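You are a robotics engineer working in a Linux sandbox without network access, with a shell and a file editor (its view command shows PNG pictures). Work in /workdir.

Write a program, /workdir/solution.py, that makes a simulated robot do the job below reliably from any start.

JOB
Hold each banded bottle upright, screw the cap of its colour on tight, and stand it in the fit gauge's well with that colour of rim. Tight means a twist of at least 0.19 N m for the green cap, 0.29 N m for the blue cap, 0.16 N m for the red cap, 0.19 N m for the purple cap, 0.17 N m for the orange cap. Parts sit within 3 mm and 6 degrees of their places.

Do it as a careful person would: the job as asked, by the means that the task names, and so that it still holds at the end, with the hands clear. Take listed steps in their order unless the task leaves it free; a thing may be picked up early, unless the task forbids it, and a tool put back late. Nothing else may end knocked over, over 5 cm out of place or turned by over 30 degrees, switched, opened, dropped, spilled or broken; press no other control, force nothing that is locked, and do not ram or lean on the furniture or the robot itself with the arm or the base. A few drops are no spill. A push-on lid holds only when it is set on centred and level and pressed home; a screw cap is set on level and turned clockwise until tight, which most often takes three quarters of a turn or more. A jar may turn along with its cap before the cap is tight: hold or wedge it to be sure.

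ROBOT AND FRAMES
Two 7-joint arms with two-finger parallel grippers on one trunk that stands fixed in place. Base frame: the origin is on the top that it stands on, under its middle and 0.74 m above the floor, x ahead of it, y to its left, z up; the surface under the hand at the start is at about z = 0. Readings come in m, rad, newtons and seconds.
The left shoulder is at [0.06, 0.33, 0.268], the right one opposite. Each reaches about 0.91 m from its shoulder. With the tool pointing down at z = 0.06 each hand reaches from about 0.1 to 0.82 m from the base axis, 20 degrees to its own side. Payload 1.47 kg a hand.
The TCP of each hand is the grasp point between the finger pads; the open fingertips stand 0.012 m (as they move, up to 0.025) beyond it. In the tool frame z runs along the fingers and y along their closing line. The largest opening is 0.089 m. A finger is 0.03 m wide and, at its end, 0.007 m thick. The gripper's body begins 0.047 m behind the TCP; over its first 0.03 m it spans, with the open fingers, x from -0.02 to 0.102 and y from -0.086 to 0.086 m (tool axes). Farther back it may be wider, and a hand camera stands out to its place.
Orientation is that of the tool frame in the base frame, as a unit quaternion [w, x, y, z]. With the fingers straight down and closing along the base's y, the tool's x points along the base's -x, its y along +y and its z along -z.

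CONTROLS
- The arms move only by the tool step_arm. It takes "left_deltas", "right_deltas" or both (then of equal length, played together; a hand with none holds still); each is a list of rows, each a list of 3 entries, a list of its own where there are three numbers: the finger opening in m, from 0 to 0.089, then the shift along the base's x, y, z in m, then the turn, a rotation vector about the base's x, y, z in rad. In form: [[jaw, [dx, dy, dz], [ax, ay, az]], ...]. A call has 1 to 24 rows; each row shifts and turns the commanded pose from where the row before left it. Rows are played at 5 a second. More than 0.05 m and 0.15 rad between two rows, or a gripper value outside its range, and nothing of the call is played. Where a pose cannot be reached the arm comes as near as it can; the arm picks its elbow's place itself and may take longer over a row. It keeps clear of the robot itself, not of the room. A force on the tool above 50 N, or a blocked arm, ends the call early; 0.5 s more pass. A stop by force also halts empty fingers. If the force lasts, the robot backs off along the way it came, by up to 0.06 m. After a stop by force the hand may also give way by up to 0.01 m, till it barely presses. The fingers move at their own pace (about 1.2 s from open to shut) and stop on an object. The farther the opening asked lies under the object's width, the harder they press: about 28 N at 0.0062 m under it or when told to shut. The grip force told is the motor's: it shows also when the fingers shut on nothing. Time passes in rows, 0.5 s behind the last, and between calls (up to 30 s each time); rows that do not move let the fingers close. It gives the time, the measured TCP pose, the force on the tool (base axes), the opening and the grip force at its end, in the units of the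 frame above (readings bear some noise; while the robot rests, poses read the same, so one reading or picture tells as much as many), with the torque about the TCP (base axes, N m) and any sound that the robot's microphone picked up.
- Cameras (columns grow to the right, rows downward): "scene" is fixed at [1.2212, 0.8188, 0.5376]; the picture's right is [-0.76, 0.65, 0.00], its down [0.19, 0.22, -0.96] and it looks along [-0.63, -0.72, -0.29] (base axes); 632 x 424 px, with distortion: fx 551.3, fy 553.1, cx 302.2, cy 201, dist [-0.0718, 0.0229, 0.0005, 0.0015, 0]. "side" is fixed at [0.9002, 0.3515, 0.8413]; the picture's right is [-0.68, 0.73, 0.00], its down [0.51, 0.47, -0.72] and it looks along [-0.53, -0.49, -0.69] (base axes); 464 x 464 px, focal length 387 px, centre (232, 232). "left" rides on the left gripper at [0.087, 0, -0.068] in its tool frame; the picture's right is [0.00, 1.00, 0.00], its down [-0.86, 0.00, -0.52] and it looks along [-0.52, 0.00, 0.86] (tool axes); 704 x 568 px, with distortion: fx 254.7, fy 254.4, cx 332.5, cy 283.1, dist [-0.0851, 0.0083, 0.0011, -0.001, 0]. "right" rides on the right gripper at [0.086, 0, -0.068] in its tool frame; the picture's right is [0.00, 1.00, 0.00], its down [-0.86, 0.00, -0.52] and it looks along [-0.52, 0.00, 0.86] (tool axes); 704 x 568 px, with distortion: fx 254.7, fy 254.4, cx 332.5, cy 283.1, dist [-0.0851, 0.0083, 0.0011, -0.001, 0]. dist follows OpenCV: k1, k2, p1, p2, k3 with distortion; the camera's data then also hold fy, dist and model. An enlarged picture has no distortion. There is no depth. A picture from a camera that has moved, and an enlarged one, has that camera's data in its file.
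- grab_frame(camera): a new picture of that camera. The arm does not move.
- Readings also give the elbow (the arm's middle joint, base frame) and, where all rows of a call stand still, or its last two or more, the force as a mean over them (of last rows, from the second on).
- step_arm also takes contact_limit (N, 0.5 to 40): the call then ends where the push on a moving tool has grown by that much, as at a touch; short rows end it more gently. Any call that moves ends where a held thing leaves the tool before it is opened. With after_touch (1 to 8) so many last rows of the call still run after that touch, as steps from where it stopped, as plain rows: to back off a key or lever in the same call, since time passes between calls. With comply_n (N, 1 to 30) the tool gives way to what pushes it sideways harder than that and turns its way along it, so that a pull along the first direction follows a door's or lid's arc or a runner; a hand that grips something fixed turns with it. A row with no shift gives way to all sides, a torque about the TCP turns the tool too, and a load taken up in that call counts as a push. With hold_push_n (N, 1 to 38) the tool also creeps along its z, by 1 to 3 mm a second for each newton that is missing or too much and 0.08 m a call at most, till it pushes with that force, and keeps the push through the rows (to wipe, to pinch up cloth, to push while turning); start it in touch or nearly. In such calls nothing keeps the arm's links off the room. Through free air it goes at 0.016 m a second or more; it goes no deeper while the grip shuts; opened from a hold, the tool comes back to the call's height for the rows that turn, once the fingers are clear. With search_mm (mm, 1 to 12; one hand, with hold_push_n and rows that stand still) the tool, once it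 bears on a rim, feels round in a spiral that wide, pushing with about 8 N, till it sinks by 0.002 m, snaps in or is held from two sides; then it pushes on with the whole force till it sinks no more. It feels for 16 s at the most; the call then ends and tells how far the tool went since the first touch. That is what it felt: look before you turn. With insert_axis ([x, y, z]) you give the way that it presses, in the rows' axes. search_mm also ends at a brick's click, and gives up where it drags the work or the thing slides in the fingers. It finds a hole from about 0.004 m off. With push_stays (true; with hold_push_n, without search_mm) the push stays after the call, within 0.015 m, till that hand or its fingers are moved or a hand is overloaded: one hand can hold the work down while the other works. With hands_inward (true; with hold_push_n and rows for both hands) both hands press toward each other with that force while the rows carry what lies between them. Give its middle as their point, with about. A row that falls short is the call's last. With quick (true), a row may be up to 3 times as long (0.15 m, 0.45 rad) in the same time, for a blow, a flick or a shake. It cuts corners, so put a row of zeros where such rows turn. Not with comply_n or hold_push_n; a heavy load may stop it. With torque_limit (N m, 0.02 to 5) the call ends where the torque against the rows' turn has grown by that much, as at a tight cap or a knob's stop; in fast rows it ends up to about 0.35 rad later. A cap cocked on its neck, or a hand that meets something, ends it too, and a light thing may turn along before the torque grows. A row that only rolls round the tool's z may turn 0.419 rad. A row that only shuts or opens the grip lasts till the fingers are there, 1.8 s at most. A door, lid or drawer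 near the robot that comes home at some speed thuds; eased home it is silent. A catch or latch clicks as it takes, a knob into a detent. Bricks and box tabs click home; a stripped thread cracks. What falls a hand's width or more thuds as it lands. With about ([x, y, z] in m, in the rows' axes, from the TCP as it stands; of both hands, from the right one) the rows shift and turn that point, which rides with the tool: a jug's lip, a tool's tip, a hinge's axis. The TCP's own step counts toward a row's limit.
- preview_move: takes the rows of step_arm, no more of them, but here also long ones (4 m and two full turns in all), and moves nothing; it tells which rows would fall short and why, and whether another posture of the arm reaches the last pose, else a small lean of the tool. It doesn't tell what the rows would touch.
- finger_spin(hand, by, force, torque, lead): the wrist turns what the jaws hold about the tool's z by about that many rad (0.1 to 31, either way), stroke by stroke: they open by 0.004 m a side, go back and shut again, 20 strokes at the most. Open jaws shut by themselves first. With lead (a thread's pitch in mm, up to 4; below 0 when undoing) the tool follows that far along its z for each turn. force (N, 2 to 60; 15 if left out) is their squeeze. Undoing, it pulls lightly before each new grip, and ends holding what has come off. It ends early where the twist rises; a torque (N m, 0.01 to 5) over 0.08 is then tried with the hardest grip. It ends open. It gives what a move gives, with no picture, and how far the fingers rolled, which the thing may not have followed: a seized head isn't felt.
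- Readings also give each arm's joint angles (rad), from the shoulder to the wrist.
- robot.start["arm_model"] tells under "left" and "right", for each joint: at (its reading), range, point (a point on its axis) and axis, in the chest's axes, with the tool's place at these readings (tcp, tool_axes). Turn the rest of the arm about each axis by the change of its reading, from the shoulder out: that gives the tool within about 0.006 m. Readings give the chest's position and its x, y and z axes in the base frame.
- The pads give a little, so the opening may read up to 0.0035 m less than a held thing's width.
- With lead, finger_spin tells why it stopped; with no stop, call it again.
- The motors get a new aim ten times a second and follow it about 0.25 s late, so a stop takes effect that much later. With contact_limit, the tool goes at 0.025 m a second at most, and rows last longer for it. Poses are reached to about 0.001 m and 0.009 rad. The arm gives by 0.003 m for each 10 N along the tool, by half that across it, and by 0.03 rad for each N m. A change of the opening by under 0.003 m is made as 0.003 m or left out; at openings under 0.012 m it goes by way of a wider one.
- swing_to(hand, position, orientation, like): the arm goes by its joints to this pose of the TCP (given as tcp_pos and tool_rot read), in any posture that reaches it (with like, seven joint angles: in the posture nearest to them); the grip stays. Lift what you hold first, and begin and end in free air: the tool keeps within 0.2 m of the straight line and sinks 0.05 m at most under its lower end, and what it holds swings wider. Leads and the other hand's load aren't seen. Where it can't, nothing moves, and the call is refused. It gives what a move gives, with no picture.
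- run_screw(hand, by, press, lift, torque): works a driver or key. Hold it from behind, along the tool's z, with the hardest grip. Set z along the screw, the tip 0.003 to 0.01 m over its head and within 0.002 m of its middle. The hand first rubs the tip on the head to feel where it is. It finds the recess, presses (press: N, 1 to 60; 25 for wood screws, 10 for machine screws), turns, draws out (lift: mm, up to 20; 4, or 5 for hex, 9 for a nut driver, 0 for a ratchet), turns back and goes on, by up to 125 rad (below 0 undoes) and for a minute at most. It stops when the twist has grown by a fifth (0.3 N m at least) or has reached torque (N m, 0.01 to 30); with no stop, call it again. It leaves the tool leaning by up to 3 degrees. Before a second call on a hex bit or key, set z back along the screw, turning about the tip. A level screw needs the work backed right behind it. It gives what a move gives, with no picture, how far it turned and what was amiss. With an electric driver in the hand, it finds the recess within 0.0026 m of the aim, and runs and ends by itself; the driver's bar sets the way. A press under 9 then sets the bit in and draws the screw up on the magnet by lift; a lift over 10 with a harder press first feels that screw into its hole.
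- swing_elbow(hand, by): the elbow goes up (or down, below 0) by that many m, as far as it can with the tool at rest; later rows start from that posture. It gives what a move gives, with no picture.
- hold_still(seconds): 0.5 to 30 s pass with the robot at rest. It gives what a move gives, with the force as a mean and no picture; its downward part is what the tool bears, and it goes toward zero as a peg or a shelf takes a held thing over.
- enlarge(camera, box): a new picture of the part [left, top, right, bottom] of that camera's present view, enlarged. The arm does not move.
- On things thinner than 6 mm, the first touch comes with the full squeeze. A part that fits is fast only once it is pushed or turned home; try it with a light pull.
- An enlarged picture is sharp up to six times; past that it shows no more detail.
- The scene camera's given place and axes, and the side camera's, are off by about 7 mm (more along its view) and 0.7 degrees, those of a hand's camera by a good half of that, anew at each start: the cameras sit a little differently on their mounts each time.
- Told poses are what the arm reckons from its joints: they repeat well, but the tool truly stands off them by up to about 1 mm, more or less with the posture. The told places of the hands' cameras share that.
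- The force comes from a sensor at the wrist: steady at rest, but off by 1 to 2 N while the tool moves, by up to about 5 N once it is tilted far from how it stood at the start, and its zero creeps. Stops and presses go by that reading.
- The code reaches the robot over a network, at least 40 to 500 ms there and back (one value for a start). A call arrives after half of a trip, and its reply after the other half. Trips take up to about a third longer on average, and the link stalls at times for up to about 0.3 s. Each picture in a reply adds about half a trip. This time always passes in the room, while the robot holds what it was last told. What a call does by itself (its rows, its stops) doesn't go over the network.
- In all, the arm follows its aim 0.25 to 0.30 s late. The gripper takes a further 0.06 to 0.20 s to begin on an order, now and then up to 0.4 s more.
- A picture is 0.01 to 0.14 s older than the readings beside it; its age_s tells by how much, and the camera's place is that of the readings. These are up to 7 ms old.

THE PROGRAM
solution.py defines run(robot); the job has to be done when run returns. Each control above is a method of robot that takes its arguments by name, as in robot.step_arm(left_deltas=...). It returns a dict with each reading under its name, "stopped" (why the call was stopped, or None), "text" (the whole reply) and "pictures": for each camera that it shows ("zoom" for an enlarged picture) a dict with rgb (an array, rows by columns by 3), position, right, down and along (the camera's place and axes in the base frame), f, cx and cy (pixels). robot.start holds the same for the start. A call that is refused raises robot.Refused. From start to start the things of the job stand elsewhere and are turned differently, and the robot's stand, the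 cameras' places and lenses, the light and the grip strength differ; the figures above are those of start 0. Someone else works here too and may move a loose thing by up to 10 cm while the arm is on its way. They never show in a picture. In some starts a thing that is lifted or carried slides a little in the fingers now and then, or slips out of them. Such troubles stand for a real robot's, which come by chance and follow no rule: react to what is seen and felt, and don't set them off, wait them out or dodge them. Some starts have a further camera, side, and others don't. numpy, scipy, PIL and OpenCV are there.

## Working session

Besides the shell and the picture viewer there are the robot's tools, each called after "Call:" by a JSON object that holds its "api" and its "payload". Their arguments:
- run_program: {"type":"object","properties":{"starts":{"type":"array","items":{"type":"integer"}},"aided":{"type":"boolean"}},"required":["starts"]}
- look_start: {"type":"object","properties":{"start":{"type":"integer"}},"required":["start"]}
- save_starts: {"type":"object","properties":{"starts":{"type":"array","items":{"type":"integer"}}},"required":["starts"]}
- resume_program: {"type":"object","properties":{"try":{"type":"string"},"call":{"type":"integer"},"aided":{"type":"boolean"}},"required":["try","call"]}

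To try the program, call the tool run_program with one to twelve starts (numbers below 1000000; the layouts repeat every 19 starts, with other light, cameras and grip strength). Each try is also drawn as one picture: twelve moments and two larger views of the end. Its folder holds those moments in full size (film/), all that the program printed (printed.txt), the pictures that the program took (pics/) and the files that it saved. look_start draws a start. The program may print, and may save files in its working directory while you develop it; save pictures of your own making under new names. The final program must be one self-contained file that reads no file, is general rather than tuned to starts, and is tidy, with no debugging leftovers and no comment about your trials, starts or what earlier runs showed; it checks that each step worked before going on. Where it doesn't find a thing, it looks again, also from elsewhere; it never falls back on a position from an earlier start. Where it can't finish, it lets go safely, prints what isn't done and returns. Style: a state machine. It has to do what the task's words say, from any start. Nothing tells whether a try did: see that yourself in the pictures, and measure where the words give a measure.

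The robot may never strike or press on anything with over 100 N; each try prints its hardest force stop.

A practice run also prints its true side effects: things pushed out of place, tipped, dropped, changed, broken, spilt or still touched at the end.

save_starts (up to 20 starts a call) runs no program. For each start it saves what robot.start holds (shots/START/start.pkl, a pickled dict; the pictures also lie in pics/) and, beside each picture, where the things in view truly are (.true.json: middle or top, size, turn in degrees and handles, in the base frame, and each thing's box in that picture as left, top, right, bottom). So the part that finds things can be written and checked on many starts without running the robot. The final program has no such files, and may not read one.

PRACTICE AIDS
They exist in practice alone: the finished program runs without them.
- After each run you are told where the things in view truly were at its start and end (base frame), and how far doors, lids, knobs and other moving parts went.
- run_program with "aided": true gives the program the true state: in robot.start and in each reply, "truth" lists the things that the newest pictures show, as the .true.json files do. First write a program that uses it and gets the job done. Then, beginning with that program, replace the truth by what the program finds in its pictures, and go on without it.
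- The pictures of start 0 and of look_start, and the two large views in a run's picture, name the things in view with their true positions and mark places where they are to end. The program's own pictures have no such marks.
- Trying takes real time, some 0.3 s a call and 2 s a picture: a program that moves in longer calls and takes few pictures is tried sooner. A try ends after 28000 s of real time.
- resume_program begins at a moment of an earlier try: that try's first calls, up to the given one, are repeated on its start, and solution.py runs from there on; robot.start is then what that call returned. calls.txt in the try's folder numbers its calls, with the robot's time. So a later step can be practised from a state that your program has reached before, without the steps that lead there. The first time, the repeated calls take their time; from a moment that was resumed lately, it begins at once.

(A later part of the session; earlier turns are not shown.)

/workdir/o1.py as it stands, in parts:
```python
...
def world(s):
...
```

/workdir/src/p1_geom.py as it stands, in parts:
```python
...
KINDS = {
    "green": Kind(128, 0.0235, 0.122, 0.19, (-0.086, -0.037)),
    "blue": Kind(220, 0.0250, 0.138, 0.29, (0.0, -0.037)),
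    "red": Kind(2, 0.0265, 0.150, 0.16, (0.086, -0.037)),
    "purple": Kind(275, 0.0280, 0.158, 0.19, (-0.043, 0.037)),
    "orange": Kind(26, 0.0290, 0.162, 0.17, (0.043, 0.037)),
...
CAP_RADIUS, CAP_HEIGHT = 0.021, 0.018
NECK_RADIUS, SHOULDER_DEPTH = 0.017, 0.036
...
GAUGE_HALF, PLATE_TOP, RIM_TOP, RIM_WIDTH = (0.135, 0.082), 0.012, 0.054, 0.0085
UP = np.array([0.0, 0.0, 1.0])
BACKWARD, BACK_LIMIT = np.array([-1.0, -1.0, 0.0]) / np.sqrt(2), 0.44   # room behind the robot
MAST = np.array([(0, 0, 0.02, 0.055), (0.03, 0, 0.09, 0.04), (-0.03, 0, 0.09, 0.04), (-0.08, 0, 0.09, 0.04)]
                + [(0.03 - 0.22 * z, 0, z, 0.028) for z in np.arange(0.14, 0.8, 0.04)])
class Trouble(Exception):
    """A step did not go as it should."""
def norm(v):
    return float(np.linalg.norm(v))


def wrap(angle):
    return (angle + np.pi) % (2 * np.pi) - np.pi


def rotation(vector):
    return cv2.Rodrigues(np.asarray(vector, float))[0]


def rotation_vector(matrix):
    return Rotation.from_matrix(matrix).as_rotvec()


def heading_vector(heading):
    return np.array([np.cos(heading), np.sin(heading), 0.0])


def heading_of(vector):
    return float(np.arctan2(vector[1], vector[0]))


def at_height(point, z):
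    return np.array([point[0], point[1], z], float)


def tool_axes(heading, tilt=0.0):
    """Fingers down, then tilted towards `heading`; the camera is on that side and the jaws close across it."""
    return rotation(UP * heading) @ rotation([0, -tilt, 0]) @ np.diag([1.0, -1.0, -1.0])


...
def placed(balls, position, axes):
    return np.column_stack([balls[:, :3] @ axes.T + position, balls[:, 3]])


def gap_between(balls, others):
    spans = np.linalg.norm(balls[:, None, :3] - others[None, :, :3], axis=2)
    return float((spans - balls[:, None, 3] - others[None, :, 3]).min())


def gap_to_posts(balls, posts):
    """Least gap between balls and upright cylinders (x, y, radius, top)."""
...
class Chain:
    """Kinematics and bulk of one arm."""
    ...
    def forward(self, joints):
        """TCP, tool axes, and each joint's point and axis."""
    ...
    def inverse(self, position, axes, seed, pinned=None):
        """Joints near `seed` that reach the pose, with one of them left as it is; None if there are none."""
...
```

```bash
cd /workdir && cat > src/p2_arm.py <<'E'


class Link:
    """The robot, with its newest readings."""

    def __init__(self, robot):
        self.robot, self.readings = robot, robot.start

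    def call(self, control, **arguments):
        try:
            reply = getattr(self.robot, control)(**arguments)
        except self.robot.Refused as refusal:
            raise Trouble(f"{control} was refused: {refusal}") from refusal
        if "right_tcp_pos" in reply:
            self.readings = reply
        return reply


class Arm:
    """One arm: its readings and its plain moves."""

    def __init__(self, link, name):
        self.link, self.name = link, name
        self.chain = Chain(link.robot.start, name)
        self.opening = min(0.089, self.gap)

    def reading(self, what):
        return np.array(self.link.readings[f"{self.name}_{what}"], float)

    position = property(lambda self: self.reading("tcp_pos"))
    joints = property(lambda self: self.reading("joint angles"))
    force = property(lambda self: self.reading("wrist_force"))
    gap = property(lambda self: float(self.reading("finger_gap")))
    twist = property(lambda self: float(self.reading("wrist_torque")[2]))

    @property
    def axes(self):
        return Rotation.from_quat(np.roll(self.reading("tool_rot"), -1)).as_matrix()

    def bearing(self, point):
        return heading_of(point - self.chain.shoulder)

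    def grips(self, radius):
        return abs(self.gap - 2 * radius) < 0.0045 and self.opening < self.gap - 0.004

    def step(self, shift=(0, 0, 0), turn=(0, 0, 0), pace=0.03, turn_pace=0.12, **options):
        """Shifts and turns the tool in even rows; returns why it stopped early, or None."""
        count = max(1, int(np.ceil(max(norm(shift) / pace, norm(turn) / turn_pace))))
        row = [self.opening, (np.array(shift) / count).tolist(), (np.array(turn) / count).tolist()]
        for done in range(0, count, 24):
            rows = {f"{self.name}_deltas": [row] * min(24, count - done)}
            stopped = self.link.call("step_arm", **rows, **options)["stopped"]
            if stopped:
                return stopped
        return None

    def set_jaws(self, opening):
        self.opening = opening
        self.step()

    def glide(self, position, axes=None, within=0.003, **options):
        """Goes straight to a pose and checks that it got there."""
        axes = self.axes if axes is None else axes
        for _ in range(3):
            stopped = self.step(position - self.position, rotation_vector(axes @ self.axes.T), **options)
            if stopped:
                raise Trouble(f"the {self.name} arm {stopped}")
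            if norm(position - self.position) < within:
                return
        if norm(position - self.position) > within + 0.002:
            raise Trouble(f"the {self.name} arm falls short of {position.round(3)}")

    def lower(self, depth, force):
        """Goes down until it touches; returns whether it did."""
        stopped = self.step(-depth * UP, pace=0.0025, contact_limit=force)
        return stopped is not None

    def swing(self, goal):
        """Goes by its joints to a posture, in stages short enough to keep to the planned way."""
        first = self.joints
        stages = int(np.ceil((np.abs(goal - first) / [0.9, 0.9, 0.9, 0.9, 1.2, 1.2, 2.6]).max() + 1e-6))
        for stage in range(1, stages + 1):
            joints = first + (goal - first) * stage / stages
            position, axes = self.chain.forward(joints)[:2]
            orientation = np.roll(Rotation.from_matrix(axes).as_quat(), 1)
            stopped = self.link.call("swing_to", hand=self.name, position=position.tolist(),
                                     orientation=orientation.tolist(), like=joints.tolist())["stopped"]
            if stopped or np.abs(self.joints - joints).max() > 0.6:
                raise Trouble(f"the {self.name} arm did not swing as planned: {stopped}")
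E
cat > src/p4_plan.py <<'E'


class World:
    """Where things are believed to be."""

    def __init__(self):
        self.bottles = {}   # colour: middle of the foot
        self.caps = {}      # colour: middle of the underside, for caps that lie loose
        self.wells = {}     # colour: middle of the floor
        self.stand = None   # the place on the bare table where bottles are capped

    def posts(self, without=None):
        """Everything that stands on the table, as upright cylinders (x, y, radius, top)."""
        posts = [(*well[:2], KINDS[colour].radius + 0.011, RIM_TOP) for colour, well in self.wells.items()]
        posts += [(*cap[:2], CAP_RADIUS, cap[2] + CAP_HEIGHT) for cap in self.caps.values()]
        for colour, foot in self.bottles.items():
            if colour != without:
                posts += bottle_posts(colour, foot)
        return np.array(posts).reshape(-1, 4)


def bottle_posts(colour, foot):
    top = foot[2] + KINDS[colour].height
    return [(*foot[:2], KINDS[colour].radius, top - SHOULDER_DEPTH + 0.008), (*foot[:2], CAP_RADIUS, top + 0.005)]


def bottle_balls(colour, foot):
    kind = KINDS[colour]
    rim = [(*(foot + heading_vector(a) * (kind.radius - 0.008) + 0.008 * UP), 0.009) for a in np.arange(6) * np.pi / 3]
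    return np.array(rim + [(*(foot + z * UP), kind.radius) for z in np.arange(0.03, kind.height - 0.04, 0.02)])


def neck_grip(mouth, heading, tilt):
    """Pose that puts the pads on a bottle's neck, above its ring."""
    rise = 0.023 * np.cos(tilt) + 0.015 * np.sin(tilt) - 0.017
    return mouth + rise * UP - 0.01 * np.sin(tilt) * heading_vector(heading), tool_axes(heading, tilt)


def body_grip(stand, heading):
    """Pose that puts the pads round the body of a bottle on the stand, from the side."""
    axes = tool_axes(heading, np.radians(87))
    return at_height(stand, 0.066) - 0.009 * axes[:, 2], axes


class Planner:
    """Finds postures and ways that keep clear of the things, the room and the other arm."""

    MARGIN = 0.012
    VISE_TURN = 2.75    # the left arm's first joint: its shoulder housing then points away from the work
    VISE_BACK = 0.09    # how far the left hand waits from the stand

    def __init__(self, world, left, right):
        self.world, self.left, self.right = world, left, right

    def obstacles(self, arm):
        other = self.left if arm is self.right else self.right
        return np.vstack([MAST, other.chain.bulk(other.joints, other.gap)])

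    def clearance(self, arm, joints, posts, balls, opening=None, load=None):
        bulk = arm.chain.bulk(joints, arm.gap if opening is None else opening)[6:]
        if load is not None:
            bulk = np.vstack([bulk, placed(load, *arm.chain.forward(joints)[:2])])
        behind = BACK_LIMIT - (bulk[:, :3] @ BACKWARD + bulk[:, 3]).max()
        return min(gap_to_posts(bulk, posts), gap_between(bulk, balls), behind)

    def way_clearance(self, arm, first, last, posts, balls, load=None):
        count = 3 + int(np.abs(last - first)[:6].max() / 0.04 + abs(last[6] - first[6]) / 0.25)
        return min(self.clearance(arm, joints, posts, balls, load=load) for joints in np.linspace(first, last, count))

    def posture(self, position, axes):
        """Right arm's joints for a pose: upright, or with the elbow to the side where it would stick out behind."""
        chain, bearing = self.right.chain, self.right.bearing(position)
        roll = np.clip(wrap(bearing - heading_of(axes[:, 0] + axes[:, 2])), -2.9, 2.9)
        for swivel in (0.0, -0.5, -0.9, -1.3, -1.7):
            joints = chain.inverse(position, axes, [bearing - swivel, -0.1, swivel, 1.5, 0, 1.2, roll], pinned=2)
            if joints is None and swivel == 0:
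                return None
            if joints is not None:
                links = chain.links(joints)
                if (links[:, :3] @ BACKWARD + links[:, 3]).max() < BACK_LIMIT - 0.035:
                    return joints
        return None

    def best_pose(self, poses, opening, rise=0.0, without=None):
        """Of (position, axes, cost), the clearest pose that the right hand can also go up from by `rise`."""
        posts, balls, best, best_score = self.world.posts(without), self.obstacles(self.right), None, -1.0
        for position, axes, cost in sorted(poses, key=lambda pose: pose[2]):
            if 0.025 - cost <= best_score:
                break
            postures = [self.posture(position + height * UP, axes) for height in (rise, rise / 2, 0.0)]
            if all(joints is not None for joints in postures):
                gap = min(self.clearance(self.right, joints, posts, balls, opening) for joints in postures)
                if gap > 0 and min(gap, 0.025) - cost > best_score:
                    best, best_score = (position, axes), min(gap, 0.025) - cost
        return best

    def upright_poses(self, position, prefer=None):
        """Fingers-down poses at a point, all round; those near the preferred heading cost least."""
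        bearing = self.right.bearing(position)
        headings = bearing + np.radians(np.arange(-150, 151, 15))
        prefer = bearing if prefer is None else prefer
        return [(position, tool_axes(heading), 0.002 * abs(wrap(heading - prefer))) for heading in headings]

    def travel(self, position, axes, load=None):
        """Takes the right hand to a pose: straight up as far as needed, across, and straight down."""
        arm, posts, balls = self.right, self.world.posts(), self.obstacles(self.right)
        here, reach = arm.position, 0.0
        low = max(here[2], position[2])
        for height in [*np.arange(low, 0.40, 0.02), max(low, 0.40)]:
            first = arm.chain.inverse(at_height(here, height), arm.axes, arm.joints)
            last = self.posture(at_height(position, height), axes)
            if first is None or last is None:
                continue
            middle = (first + last) / 2
            ways = [[first, last], [first, middle - [0, 0.25, 0, 0, 0, -0.25, 0], last],
                    [first, middle + [0, 0.1, 0, -0.35, 0, -0.45, 0], last]]
            for way in ways if height > 0.33 else ways[:1]:
                if all(self.way_clearance(arm, a, b, posts, balls, load) > self.MARGIN for a, b in zip(way, way[1:])):
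                    if height - here[2] > 0.002:
                        arm.glide(at_height(here, height), within=0.006)
                    for joints in way[1:]:
                        arm.swing(joints)
                    arm.glide(position, axes)
                    return
        raise Trouble(f"no clear way to {position.round(3)}")

    def vise_posture(self, position, axes):
        seed = [self.VISE_TURN, -1.0, -2.5, 1.7, 0.6, 1.6, -2.4]
        return self.left.chain.inverse(position, axes, seed, pinned=0)

    def vise_heading(self, stand, posts):
        """The clearest way for the left hand to come at the stand, and its clearance."""
        best = (None, -1.0)
        for heading in np.radians([-135, -125, -145, -115, -155, -105, -165, -95]):
            position, axes = body_grip(stand, heading)
            postures = [self.vise_posture(position - back * axes[:, 2], axes) for back in (0, self.VISE_BACK)]
            if all(joints is not None and joints[3] > 0.75 for joints in postures):
                gap = min(0.04, *(self.clearance(self.left, joints, posts, MAST, 0.08) for joints in postures))
                if gap > best[1] + 0.001:
                    best = (heading, gap)
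        return best
E
cat > src/dev_job1.py <<'E'

np.set_printoptions(precision=4,suppress=True,linewidth=220)
TRUTH={}
_call=Link.call
def _logged(self,control,**a):
    r=_call(self,control,**a)
    for t in r.get('truth',[]) or []: TRUTH[t['name']]=t
    if r.get('stopped'): print('   STOP',control,r['stopped'][:150])
    ex=[l for l in r['text'].split('\n') if l and not l.startswith(('left_','right_','chest','time','right joints','left joints','stopped'))]
    if ex and control not in('grab_frame','enlarge'): print('   TEXT',control,[e[:200] for e in ex])
    return r
Link.call=_logged
def show(a,tag):
    print(f"[{a.link.readings['time']:.1f}] {tag} {a.name[0]}",a.position,'F',a.force,'Tz',a.twist,'gap',a.gap,a.reading('grip_force'),'q',a.joints.round(2))
def rectd(P,t):
    y=np.radians(t['yaw']); d=P-np.array(t['centre'][:2]); a=np.abs(d@[np.cos(y),np.sin(y)])-t['size'][0]/2; b=np.abs(d@[-np.sin(y),np.cos(y)])-t['size'][1]/2
    return np.hypot(np.maximum(a,0),np.maximum(b,0))
def bestP(T,W,C):
    W={k:v[:2] for k,v in W.items()}; C={k:v[:2] for k,v in C.items()}
    G=np.stack(np.meshgrid(np.arange(.1,.7,.005),np.arange(-.3,.3,.005)),-1).reshape(-1,2); w=G.sum(1)/2**.5
    dw=np.min([np.linalg.norm(G-p,axis=1) for p in W.values()],0); dc=np.min([np.linalg.norm(G-p,axis=1) for p in C.values()],0)
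    db=np.minimum(rectd(G,T['fit gauge']),rectd(G,T['cap tray']) if 'cap tray' in T else 1); de=.355-w; r=np.linalg.norm(G-[.06,-.33],axis=1)
    sc=np.minimum.reduce([db-.029,de-.029,dw-.095,dc-.085,.63-r,w-.23,.64-np.linalg.norm(G-[.06,.33],axis=1),(G@[1,-1]-np.mean(list(C.values()),0)@[1,-1]),np.mean(list(W.values()),0)@[1,-1]-G@[1,-1]+.05]); i=sc.argmax()
    return at_height(G[i],0)
def foot(n): t=TRUTH[n]; return np.array([*t['centre'][:2],t['foot_top_z'][0]])
class Job:
    def __init__(s,robot):
        s.link=Link(robot); s.left=Arm(s.link,'left'); s.right=Arm(s.link,'right'); s.world=World(); s.plan=Planner(s.world,s.left,s.right)
        for t in robot.start.get('truth',[]): TRUTH[t['name']]=t
    def pic(s,cam='right'): return s.link.call('grab_frame',camera=cam)['pictures'][cam]
    def survey(s):
        L,R,w=s.left,s.right,s.world
        L.glide(at_height(L.position,max(.3,L.position[2])))
        L.swing(np.array([-.3,0,0,1.6,0,1.6,-2.4])); show(L,'park')
        L.swing(np.array([2.75,-.05,-2.9,1.6,0,1.65,-2.4])); show(L,'flip')
        p=R.chain.shoulder*[1,1,0]+heading_vector(.45)*.43+.33*UP
        s.plan.travel(p,tool_axes(.45,.5)); show(R,'over'); s.pic()
        g=TRUTH['fit gauge']; Rz=rotation(UP*np.radians(g['yaw']))
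        for c,k in KINDS.items():
            w.wells[c]=at_height(g['centre'],PLATE_TOP)+Rz@[*k.well,0]; w.caps[c]=foot(c+' cap'); w.bottles[c]=foot(c+' banded bottle')
        G=at_height(g['centre'],.21); az=R.bearing(G)
        for d in(-2.3,-.8,.8,2.3): s.plan.travel(G,tool_axes(az+d)); s.pic()
        C=at_height(np.mean(list(w.caps.values()),0),.15)
        for d in (-2.4,-1.0):
            pose=s.plan.best_pose(s.plan.upright_poses(C,R.bearing(C)+d),.089); s.plan.travel(*pose); s.pic()
        w.stand=bestP(TRUTH,w.wells,w.caps)
        s.plan.travel(at_height(w.stand,.3)-.04*heading_vector(R.bearing(w.stand)),tool_axes(R.bearing(w.stand),.3)); s.pic()
        B=np.mean(list(w.bottles.values()),0); az=R.bearing(B)
        s.plan.travel(at_height(B,.3)-.2*heading_vector(az),tool_axes(az,1.0)); s.pic()
        s.vh,gap=s.plan.vise_heading(w.stand,w.posts()); print('stand',w.stand,np.degrees(s.vh),gap)
        s.hold=body_grip(w.stand,s.vh); p,ax=s.hold; s.back=p-ax[:,2]*s.plan.VISE_BACK
        L.set_jaws(.08)
        L.swing(s.plan.vise_posture(s.back+.15*UP,ax)); show(L,'high'); L.swing(s.plan.vise_posture(s.back+.06*UP,ax)); L.glide(s.back,ax); show(L,'wait')
    def one(s,c):
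        L,R,w,k,plan=s.left,s.right,s.world,KINDS[c],s.plan
        b=w.bottles[c]; az=R.bearing(b); mouth=b+UP*k.height; poses=[]
        for t in np.radians([0,15,30,40,50,58]):
            for dh in ([0,.8,-.8,1.57,-1.57] if t==0 else [0,.3,-.3]): poses.append((*neck_grip(mouth,az+dh,t),.01*t+.001*abs(dh)))
        p,ax=plan.best_pose(poses,.055,rise=.2,without=c); tilt=np.arccos(-ax[2,2]); print('==',c,'tilt',np.degrees(tilt).round())
        R.set_jaws(.055); plan.travel(p+.07*UP,ax); s.pic()
        print('moved',foot(c+' banded bottle')-b)
        R.glide(p,ax,pace=.015); R.set_jaws(0); show(R,'neck'); del w.bottles[c]
        R.glide(p+.03*UP,ax,pace=.015); s.pic(); show(R,'lifted'); print(TRUTH[c+' banded bottle'])
        load=bottle_balls(c,b); load[:,:3]=(load[:,:3]-p)@ax
        az=R.bearing(w.stand); hd=s.vh+np.pi/2
        p2,ax2=plan.best_pose([(*neck_grip(w.stand+UP*k.height,az+d,tilt),.002*abs(d)) for d in(0,-.4,.4,-.8,.8)],.055,rise=.2)
        plan.travel(p2+.012*UP,ax2,load); s.pic('left'); print(TRUTH[c+' banded bottle'])
        R.lower(.02,3); show(R,'down'); print('dz',R.position[2]-p2[2])
        R.set_jaws(.055); R.glide(p2+.05*UP,ax2); w.bottles[c]=w.stand.copy(); s.pic(); s.pic('left'); print(TRUTH[c+' banded bottle'])
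        L.glide(*s.hold,pace=.02); L.set_jaws(0); show(L,'hold'); s.pic('left'); s.pic(); print(TRUTH[c+' banded bottle'])
        mouth=w.stand+UP*k.height
        for hd in (s.vh+np.pi,s.vh+np.pi/2):
            R.glide(mouth+.03*UP,tool_axes(hd)); R.glide(mouth+.007*UP); f0=R.force; R.set_jaws(0); show(R,'feel'); print('   dF',(R.force-f0)@R.axes,L.force); R.set_jaws(.05)
        R.glide(mouth+.04*UP)
        cap=w.caps.pop(c); p,ax=plan.best_pose(plan.upright_poses(cap+UP*.027),.055,rise=.17)
        R.set_jaws(.055); plan.travel(p+.06*UP,ax); s.pic(); print('moved',foot(c+' cap')-cap)
        R.glide(p,ax,pace=.015,within=.001); R.set_jaws(0); show(R,'cap'); R.glide(p+.03*UP,ax); s.pic(); print(TRUTH[c+' cap'])
        az=R.bearing(mouth); ax=tool_axes(az+2.75)
        plan.travel(mouth+.045*UP,ax,np.array([[0,0,.018,.021]])); s.pic('left'); s.pic()
        d=foot(c+' banded bottle')-foot(c+' cap'); print('off',d)
        e=s.err.pop(0)
        R.glide(at_height(R.position+d,mouth[2]+.031)+e,ax,within=.001); R.lower(.025,4); show(R,'touch'); print('err',e,'depth',mouth[2]+.027-R.position[2]); s.pic('left'); print(TRUTH[c+' cap'],TRUTH[c+' banded bottle'])
        if mouth[2]+.027-R.position[2]<.007:
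            s.link.call('step_arm',right_deltas=[[0,[0,0,0],[0,0,0]]]*4,hold_push_n=5,search_mm=5); show(R,'search'); print('depth',mouth[2]+.027-R.position[2])
        total=0
        for stroke in range(4):
            j=R.joints[6]; st=R.step(turn=-UP*(2.8-j),turn_pace=.15,hold_push_n=4,torque_limit=.07); total+=R.joints[6]-j; show(R,f'stroke {total:.2f}')
            if st and R.joints[6]<2.0: break
            R.set_jaws(.05); R.glide(at_height(R.position,mouth[2]+.012)); R.step(turn=UP*(R.joints[6]+(2.75 if not st else 0)),turn_pace=.4); show(R,'back'); R.set_jaws(0); show(R,'regrip')
            if st: break
        o=[]
        for i in range(20):
            R.step(turn=-UP*.05,turn_pace=.05); s.pic('left'); o.append((round(R.twist,2),round(L.twist,2),int(TRUTH[c+' cap']['yaw']),int(TRUTH[c+' banded bottle']['yaw'])))
            if R.twist>k.tight+.12: break
        print(*o); print(TRUTH[c+' cap'],TRUTH[c+' banded bottle'])
        L.set_jaws(.08); L.glide(s.back,s.hold[1]); show(R,'free'); hang=R.position[2]; del w.bottles[c]
        load=bottle_balls(c,w.stand); load[:,:3]=(load[:,:3]-R.position)@R.axes
        well=w.wells[c]; p,ax=plan.best_pose(plan.upright_poses(well+hang*UP),.055,rise=.18)
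        R.glide(R.position+.02*UP); e=s.err2.pop(0)
        plan.travel(p+.065*UP,ax,load); s.pic(); show(R,'over well'); print(well,TRUTH[c+' banded bottle'])
        R.glide(p+.048*UP+e,ax,within=.001); R.lower(.056,5); show(R,'in well'); print('err',e,'dz',R.position[2]-p[2])
        if R.position[2]-p[2]>.01:
            s.link.call('step_arm',right_deltas=[[0,[0,0,0],[0,0,0]]]*4,hold_push_n=5,search_mm=6); show(R,'search'); print('dz',R.position[2]-p[2])
        R.set_jaws(.052); R.glide(R.position+.06*UP); s.pic(); print(well,TRUTH[c+' banded bottle']); w.bottles[c]=well.copy()
    def run(s):
        s.err=[np.array(e)/1000 for e in[(0,0,0),(1.5,0,0),(0,2.5,0),(-3.5,0,0),(0,0,0)]]
        s.err2=[np.array(e)/1000 for e in[(0,0,0),(2,0,0),(0,3,0),(-4,0,0),(0,0,0)]]
        s.survey(); todo=list(KINDS)
        while todo:
            c=min(todo,key=lambda c:norm((s.world.bottles[c]-s.right.chain.shoulder)[:2])); todo.remove(c); s.one(c)
def run(robot):
    Job(robot).run()
E
cat src/p1_geom.py src/p2_arm.py src/p4_plan.py src/dev_job1.py > solution.py; python3 -c "exec(open('solution.py').read())"
```

```text
(no output)
```

Call:
{"api": "run_program", "payload": {"starts": [10], "aided": true}}

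```text
start 10: the program crashed; ended at 5 s after 3 calls; force stops 0; side effects: none; picture: runs/008_start10/film.png
truly, at the start (base frame, m): fit gauge middle [0.566, -0.293, 0.027], turned 51.0 degrees; green banded bottle middle [0.726, -0.419, 0.065], turned 135.0 degrees; blue banded bottle middle [0.797, -0.585, 0.073], turned 44.0 degrees; red banded bottle middle [0.894, -0.479, 0.075], turned 43.0 degrees; purple banded bottle middle [0.64, -0.604, 0.079], turned 148.0 degrees; orange banded bottle middle [0.747, -0.512, 0.085], turned 75.0 degrees; green cap middle [0.285, -0.084, 0.013], turned 54.0 degrees; blue cap middle [0.271, 0.016, 0.013], turned 54.0 degrees; red cap middle [0.384, -0.067, 0.013], turned 54.0 degrees; purple cap middle [0.328, -0.026, 0.013], turned 54.0 degrees; orange cap middle [0.229, -0.042, 0.013], turned 54.0 degrees; cap tray middle [0.306, -0.055, 0.006], turned 144.0 degrees
truly, at the end (base frame, m): fit gauge middle [0.566, -0.293, 0.027], turned 51.0 degrees; green banded bottle middle [0.726, -0.419, 0.065], turned 135.0 degrees; blue banded bottle middle [0.797, -0.585, 0.073], turned 44.0 degrees; red banded bottle middle [0.894, -0.479, 0.075], turned 43.0 degrees; purple banded bottle middle [0.64, -0.604, 0.079], turned 148.0 degrees; orange banded bottle middle [0.747, -0.512, 0.085], turned 75.0 degrees; green cap middle [0.285, -0.084, 0.013], turned 54.0 degrees; blue cap middle [0.271, 0.016, 0.013], turned 54.0 degrees; red cap middle [0.384, -0.067, 0.013], turned 54.0 degrees; purple cap middle [0.328, -0.026, 0.013], turned 54.0 degrees; orange cap middle [0.229, -0.042, 0.013], turned 54.0 degrees
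[3.1] park l [0.4965 0.4671 0.3784] F [0.1 0.3 0.2] Tz 0.01 gap 0.0888 0.0 q [-0.31 -0.    0.    1.6   0.    1.6  -2.4 ]
Traceback (most recent call last):
  File "solution.py", line 517, in run
    Job(robot).run()
    ~~~~~~~~~~~~~~^^
  File "solution.py", line 513, in run
    s.survey(); todo=list(KINDS)
    ~~~~~~~~^^
  File "solution.py", line 440, in survey
    L.swing(np.array([2.75,-.05,-2.9,1.6,0,1.65,-2.4])); show(L,'flip')
    ~~~~~~~^^^^^^^^^^^^^^^^^^^^^^^^^^^^^^^^^^^^^^^^^^^^
  File "solution.py", line 264, in swing
    raise Trouble(f"the {self.name} arm did not swing as planned: {stopped}")
<run_path>.Trouble: the left arm did not swing as planned: None
```

```bash
cd /workdir && cat > src/dev_t1.py <<'E'
def run(robot):
    s=Job(robot); L=s.left
    def sw(q):
        q=np.array(q,float); position,axes=L.chain.forward(q)[:2]
        try:
            r=s.link.call("swing_to", hand='left', position=position.tolist(), orientation=np.roll(Rotation.from_matrix(axes).as_quat(), 1).tolist(), like=q.tolist())
            print(q); show(L,'sw')
        except Trouble as e: print(q,e)
    sw([-.3,0,0,1.6,0,1.6,-2.4])
    sw([.46,-.01,-.72,1.6,0,1.61,-2.4])
    sw([1.2,-.02,-1.45,1.6,0,1.62,-2.4])
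    sw([2.75,-.3,-2.9,1.6,0,1.3,-2.4])
    sw([-.3,0.2,0,1.6,0,1.4,-2.4])
    sw([1.2,-.2,-1.45,1.6,0,1.62,-2.4])
    sw([2.0,-.2,-2.2,1.6,0,1.62,-2.4])
    sw([2.75,-.3,-2.9,1.6,0,1.3,-2.4])
E
cat src/p1_geom.py src/p2_arm.py src/p4_plan.py src/dev_job1.py src/dev_t1.py > solution.py
```

```text
(no output)
```

Call:
{"api": "run_program", "payload": {"starts": [10], "aided": true}}

```text
start 10: the program ran to its end; ended at 23 s after 8 calls; force stops 0; side effects: none; picture: runs/009_start10/film.png
truly, at the start (base frame, m): fit gauge middle [0.566, -0.293, 0.027], turned 51.0 degrees; green banded bottle middle [0.726, -0.419, 0.065], turned 135.0 degrees; blue banded bottle middle [0.797, -0.585, 0.073], turned 44.0 degrees; red banded bottle middle [0.894, -0.479, 0.075], turned 43.0 degrees; purple banded bottle middle [0.64, -0.604, 0.079], turned 148.0 degrees; orange banded bottle middle [0.747, -0.512, 0.085], turned 75.0 degrees; green cap middle [0.285, -0.084, 0.013], turned 54.0 degrees; blue cap middle [0.271, 0.016, 0.013], turned 54.0 degrees; red cap middle [0.384, -0.067, 0.013], turned 54.0 degrees; purple cap middle [0.328, -0.026, 0.013], turned 54.0 degrees; orange cap middle [0.229, -0.042, 0.013], turned 54.0 degrees; cap tray middle [0.306, -0.055, 0.006], turned 144.0 degrees
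truly, at the end (base frame, m): fit gauge middle [0.566, -0.293, 0.027], turned 51.0 degrees; green banded bottle middle [0.726, -0.419, 0.065], turned 135.0 degrees; blue banded bottle middle [0.797, -0.585, 0.073], turned 44.0 degrees; red banded bottle middle [0.894, -0.479, 0.075], turned 43.0 degrees; purple banded bottle middle [0.64, -0.604, 0.079], turned 148.0 degrees; orange banded bottle middle [0.747, -0.512, 0.085], turned 75.0 degrees; green cap middle [0.285, -0.084, 0.013], turned 54.0 degrees; blue cap middle [0.271, 0.016, 0.013], turned 54.0 degrees; red cap middle [0.384, -0.067, 0.013], turned 54.0 degrees; purple cap middle [0.328, -0.026, 0.013], turned 54.0 degrees; orange cap middle [0.229, -0.042, 0.013], turned 54.0 degrees
[-0.3  0.   0.   1.6  0.   1.6 -2.4]
[2.4] sw l [0.4989 0.4643 0.3781] F [0.3 0.  0. ] Tz 0.01 gap 0.0888 0.1 q [-0.3  0.   0.   1.6 -0.   1.6 -2.4]
[ 0.46 -0.01 -0.72  1.6   0.    1.61 -2.4 ]
[5.1] sw l [0.4998 0.4476 0.3806] F [ 0.4  0.5 -0.3] Tz 0.01 gap 0.0888 0.1 q [-0.28 -0.01  0.02  1.6   0.    1.61 -2.4 ]
[ 1.2  -0.02 -1.45  1.6   0.    1.62 -2.4 ]
[7.8] sw l [0.4989 0.4447 0.3783] F [0.1 0.3 0.3] Tz 0.02 gap 0.0888 0.1 q [-0.28  0.    0.02  1.6   0.02  1.62 -2.41]
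[ 2.75 -0.3  -2.9   1.6   0.    1.3  -2.4 ]
[12.1] sw l [0.6012 0.4166 0.2486] F [0.1 0.1 0.3] Tz 0.01 gap 0.0888 0.0 q [ 2.6  -0.32 -2.72  1.6  -0.06  1.3  -2.36]
[-0.3  0.2  0.   1.6  0.   1.4 -2.4]
[16.5] sw l [0.5585 0.4845 0.2922] F [ 0.  -0.1  0.4] Tz 0.01 gap 0.0888 0.2 q [-0.29  0.2  -0.02  1.61  0.    1.4  -2.4 ]
[ 1.2  -0.2  -1.45  1.6   0.    1.62 -2.4 ]
[19.3] sw l [0.491  0.4632 0.3855] F [0.1 0.3 0.2] Tz 0.0 gap 0.0888 0.1 q [ 1.2  -0.22 -1.44  1.6  -0.02  1.62 -2.38]
[ 2.   -0.2  -2.2   1.6   0.    1.62 -2.4 ]
[21.1] sw l [0.5109 0.4349 0.3212] F [0.5 0.3 0.1] Tz 0.01 gap 0.0888 0.0 q [ 1.89 -0.24 -2.06  1.6  -0.04  1.62 -2.37]
[ 2.75 -0.3  -2.9   1.6   0.    1.3  -2.4 ]
[23.0] sw l [0.6007 0.4167 0.2491] F [0.2 0.3 0.3] Tz 0.02 gap 0.0888 0.1 q [ 2.6  -0.32 -2.72  1.59 -0.06  1.31 -2.36]
```

```bash
cd /workdir && python3 - <<'E'
s=open('src/p2_arm.py').read()
a=s.index("    def swing(self, goal):")
s=s[:a]+'''    def swing(self, goal, stride=0.9):
        """Goes by its joints to a posture, in stages short enough to keep to the planned way."""
        first = self.joints
        stages = int(np.ceil(np.abs(goal - first)[:6].max() / stride + 1e-6))
        for stage in range(1, stages + 1):
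            joints = first + (goal - first) * stage / stages
            position, axes, points, _ = self.chain.forward(joints)
            orientation = np.roll(Rotation.from_matrix(axes).as_quat(), 1)
            stopped = self.link.call("swing_to", hand=self.name, position=position.tolist(),
                                     orientation=orientation.tolist(), like=joints.tolist())["stopped"]
            if stopped or np.abs(self.chain.forward(self.joints)[2] - points).max() > 0.09:
                raise Trouble(f"the {self.name} arm did not swing as planned ({stopped})")
'''
open('src/p2_arm.py','w').write(s)
s=open('src/p4_plan.py').read().replace("VISE_TURN = 2.75 ","VISE_TURN = 2.6  "); open('src/p4_plan.py','w').write(s)
s=open('src/dev_job1.py').read().replace("[-.3,0,0,1.6,0,1.6,-2.4]","[-.4,.2,0,1.5,0,1.3,-2.4]").replace("np.array([2.75,-.05,-2.9,1.6,0,1.65,-2.4]))","np.array([2.4,-.25,-2.65,1.45,0,1.2,-2.4]),stride=4)"); open('src/dev_job1.py','w').write(s)
E
cat src/p1_geom.py src/p2_arm.py src/p4_plan.py src/dev_job1.py > solution.py
```

```text
(no output)
```

Call:
{"api": "run_program", "payload": {"starts": [10], "aided": true}}

```text
start 10: the program crashed; ended at 682 s after 399 calls; force stops 0; side effects: none; picture: runs/010_start10/film.png
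truly, at the start (base frame, m): fit gauge middle [0.566, -0.293, 0.027], turned 51.0 degrees; green banded bottle middle [0.726, -0.419, 0.065], turned 135.0 degrees; blue banded bottle middle [0.797, -0.585, 0.073], turned 44.0 degrees; red banded bottle middle [0.894, -0.479, 0.075], turned 43.0 degrees; purple banded bottle middle [0.64, -0.604, 0.079], turned 148.0 degrees; orange banded bottle middle [0.747, -0.512, 0.085], turned 75.0 degrees; green cap middle [0.285, -0.084, 0.013], turned 54.0 degrees; blue cap middle [0.271, 0.016, 0.013], turned 54.0 degrees; red cap middle [0.384, -0.067, 0.013], turned 54.0 degrees; purple cap middle [0.328, -0.026, 0.013], turned 54.0 degrees; orange cap middle [0.229, -0.042, 0.013], turned 54.0 degrees; cap tray middle [0.306, -0.055, 0.006], turned 144.0 degrees
truly, at the end (base frame, m): fit gauge middle [0.566, -0.293, 0.027], turned 51.0 degrees; green banded bottle middle [0.539, -0.387, 0.075], turned 101.0 degrees; blue banded bottle middle [0.5, -0.092, 0.069], turned 99.0 degrees; red banded bottle middle [0.894, -0.479, 0.075], turned 43.0 degrees; purple banded bottle middle [0.511, -0.304, 0.093], turned 148.0 degrees; orange banded bottle middle [0.565, -0.234, 0.095], turned 72.0 degrees; green cap middle [0.539, -0.387, 0.13], turned 82.0 degrees; blue cap middle [0.255, -0.046, 0.013], turned 54.0 degrees; red cap middle [0.384, -0.067, 0.013], turned 54.0 degrees; purple cap middle [0.511, -0.304, 0.166], turned 99.0 degrees; orange cap middle [0.565, -0.234, 0.17], turned 49.0 degrees; cap tray middle [0.306, -0.055, 0.006], turned 144.0 degrees; bottle tray middle [0.753, -0.513, 0.006], turned 135.0 degrees
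 0.0684] F [-0.2 -0.2 -0.3] Tz 0.01 gap 0.0 22.7 q [ 0.5   1.16 -0.56  0.8   0.53  1.29  2.6 ]
[622.6] back r [ 0.7424 -0.1362  0.1498] F [-0.4  0.  -0.5] Tz 0.0 gap 0.0496 0.0 q [ 0.23  1.1   0.16  0.58 -0.14  1.47 -2.58]
[624.6] regrip r [ 0.7423 -0.1357  0.1503] F [-0.6  0.1 -0.2] Tz 0.0 gap 0.0 22.2 q [ 0.23  1.1   0.16  0.58 -0.14  1.47 -2.58]
[633.6] stroke 21.12 r [ 0.7421 -0.1359  0.0677] F [-0.1 -0.1  0.1] Tz 0.01 gap 0.0 22.8 q [ 0.49  1.14 -0.52  0.81  0.49  1.27  2.6 ]
[640.9] back r [ 0.7421 -0.1352  0.1505] F [-0.2 -0.4 -0.1] Tz 0.0 gap 0.0493 0.0 q [ 0.22  1.09  0.2   0.59 -0.18  1.46 -2.58]
[642.8] regrip r [ 0.7422 -0.1359  0.1498] F [-0.5 -0.3 -0.3] Tz 0.0 gap 0.0 21.0 q [ 0.22  1.09  0.2   0.59 -0.18  1.46 -2.58]
(0.01, 0.05, 54, 99) (-0.01, 0.04, 54, 99) (-0.01, 0.03, 54, 99) (-0.01, 0.04, 54, 99) (0.0, 0.06, 54, 99) (-0.01, 0.03, 54, 99) (0.0, 0.04, 54, 99) (0.0, 0.06, 54, 99) (-0.01, 0.03, 54, 99) (0.01, 0.04, 54, 99) (-0.01, 0.05, 54, 99) (-0.01, 0.03, 54, 99) (0.0, 0.02, 54, 99) (0.0, 0.04, 54, 99) (0.0, 0.03, 54, 99) (-0.01, 0.04, 54, 99) (0.0, 0.03, 54, 99) (0.0, 0.04, 54, 99) (-0.01, 0.01, 54, 99) (0.01, 0.03, 54, 99)
{'name': 'blue cap', 'centre': [0.255, -0.046, 0.013], 'size': [0.042, 0.042, 0.018], 'yaw': 54.0, 'tilt': 0, 'foot_top_z': [0.004, 0.022]} {'name': 'blue banded bottle', 'centre': [0.5, -0.092, 0.069], 'size': [0.05, 0.05, 0.138], 'yaw': 99.0, 'tilt': 0, 'foot_top_z': [0.0, 0.138]}
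[680.1] free r [ 0.742  -0.1357  0.1501] F [-0.2  0.1 -0.3] Tz 0.0 gap 0.0 21.1 q [ 0.26  1.12  0.08  0.54 -0.07  1.49 -1.61]
Traceback (most recent call last):
  File "solution.py", line 517, in run
    Job(robot).run()
    ~~~~~~~~~~~~~~^^
  File "solution.py", line 515, in run
    c=min(todo,key=lambda c:norm((s.world.bottles[c]-s.right.chain.shoulder)[:2])); todo.remove(c); s.one(c)
                                                                                                    ~~~~~^^^
  File "solution.py", line 505, in one
    plan.travel(p+.065*UP,ax,load); s.pic(); show(R,'over well'); print(well,TRUTH[c+' banded bottle'])
    ~~~~~~~~~~~^^^^^^^^^^^^^^^^^^^
  File "solution.py", line 389, in travel
    raise Trouble(f"no clear way to {position.round(3)}")
<run_path>.Trouble: no clear way to [ 0.595 -0.316  0.227]
```

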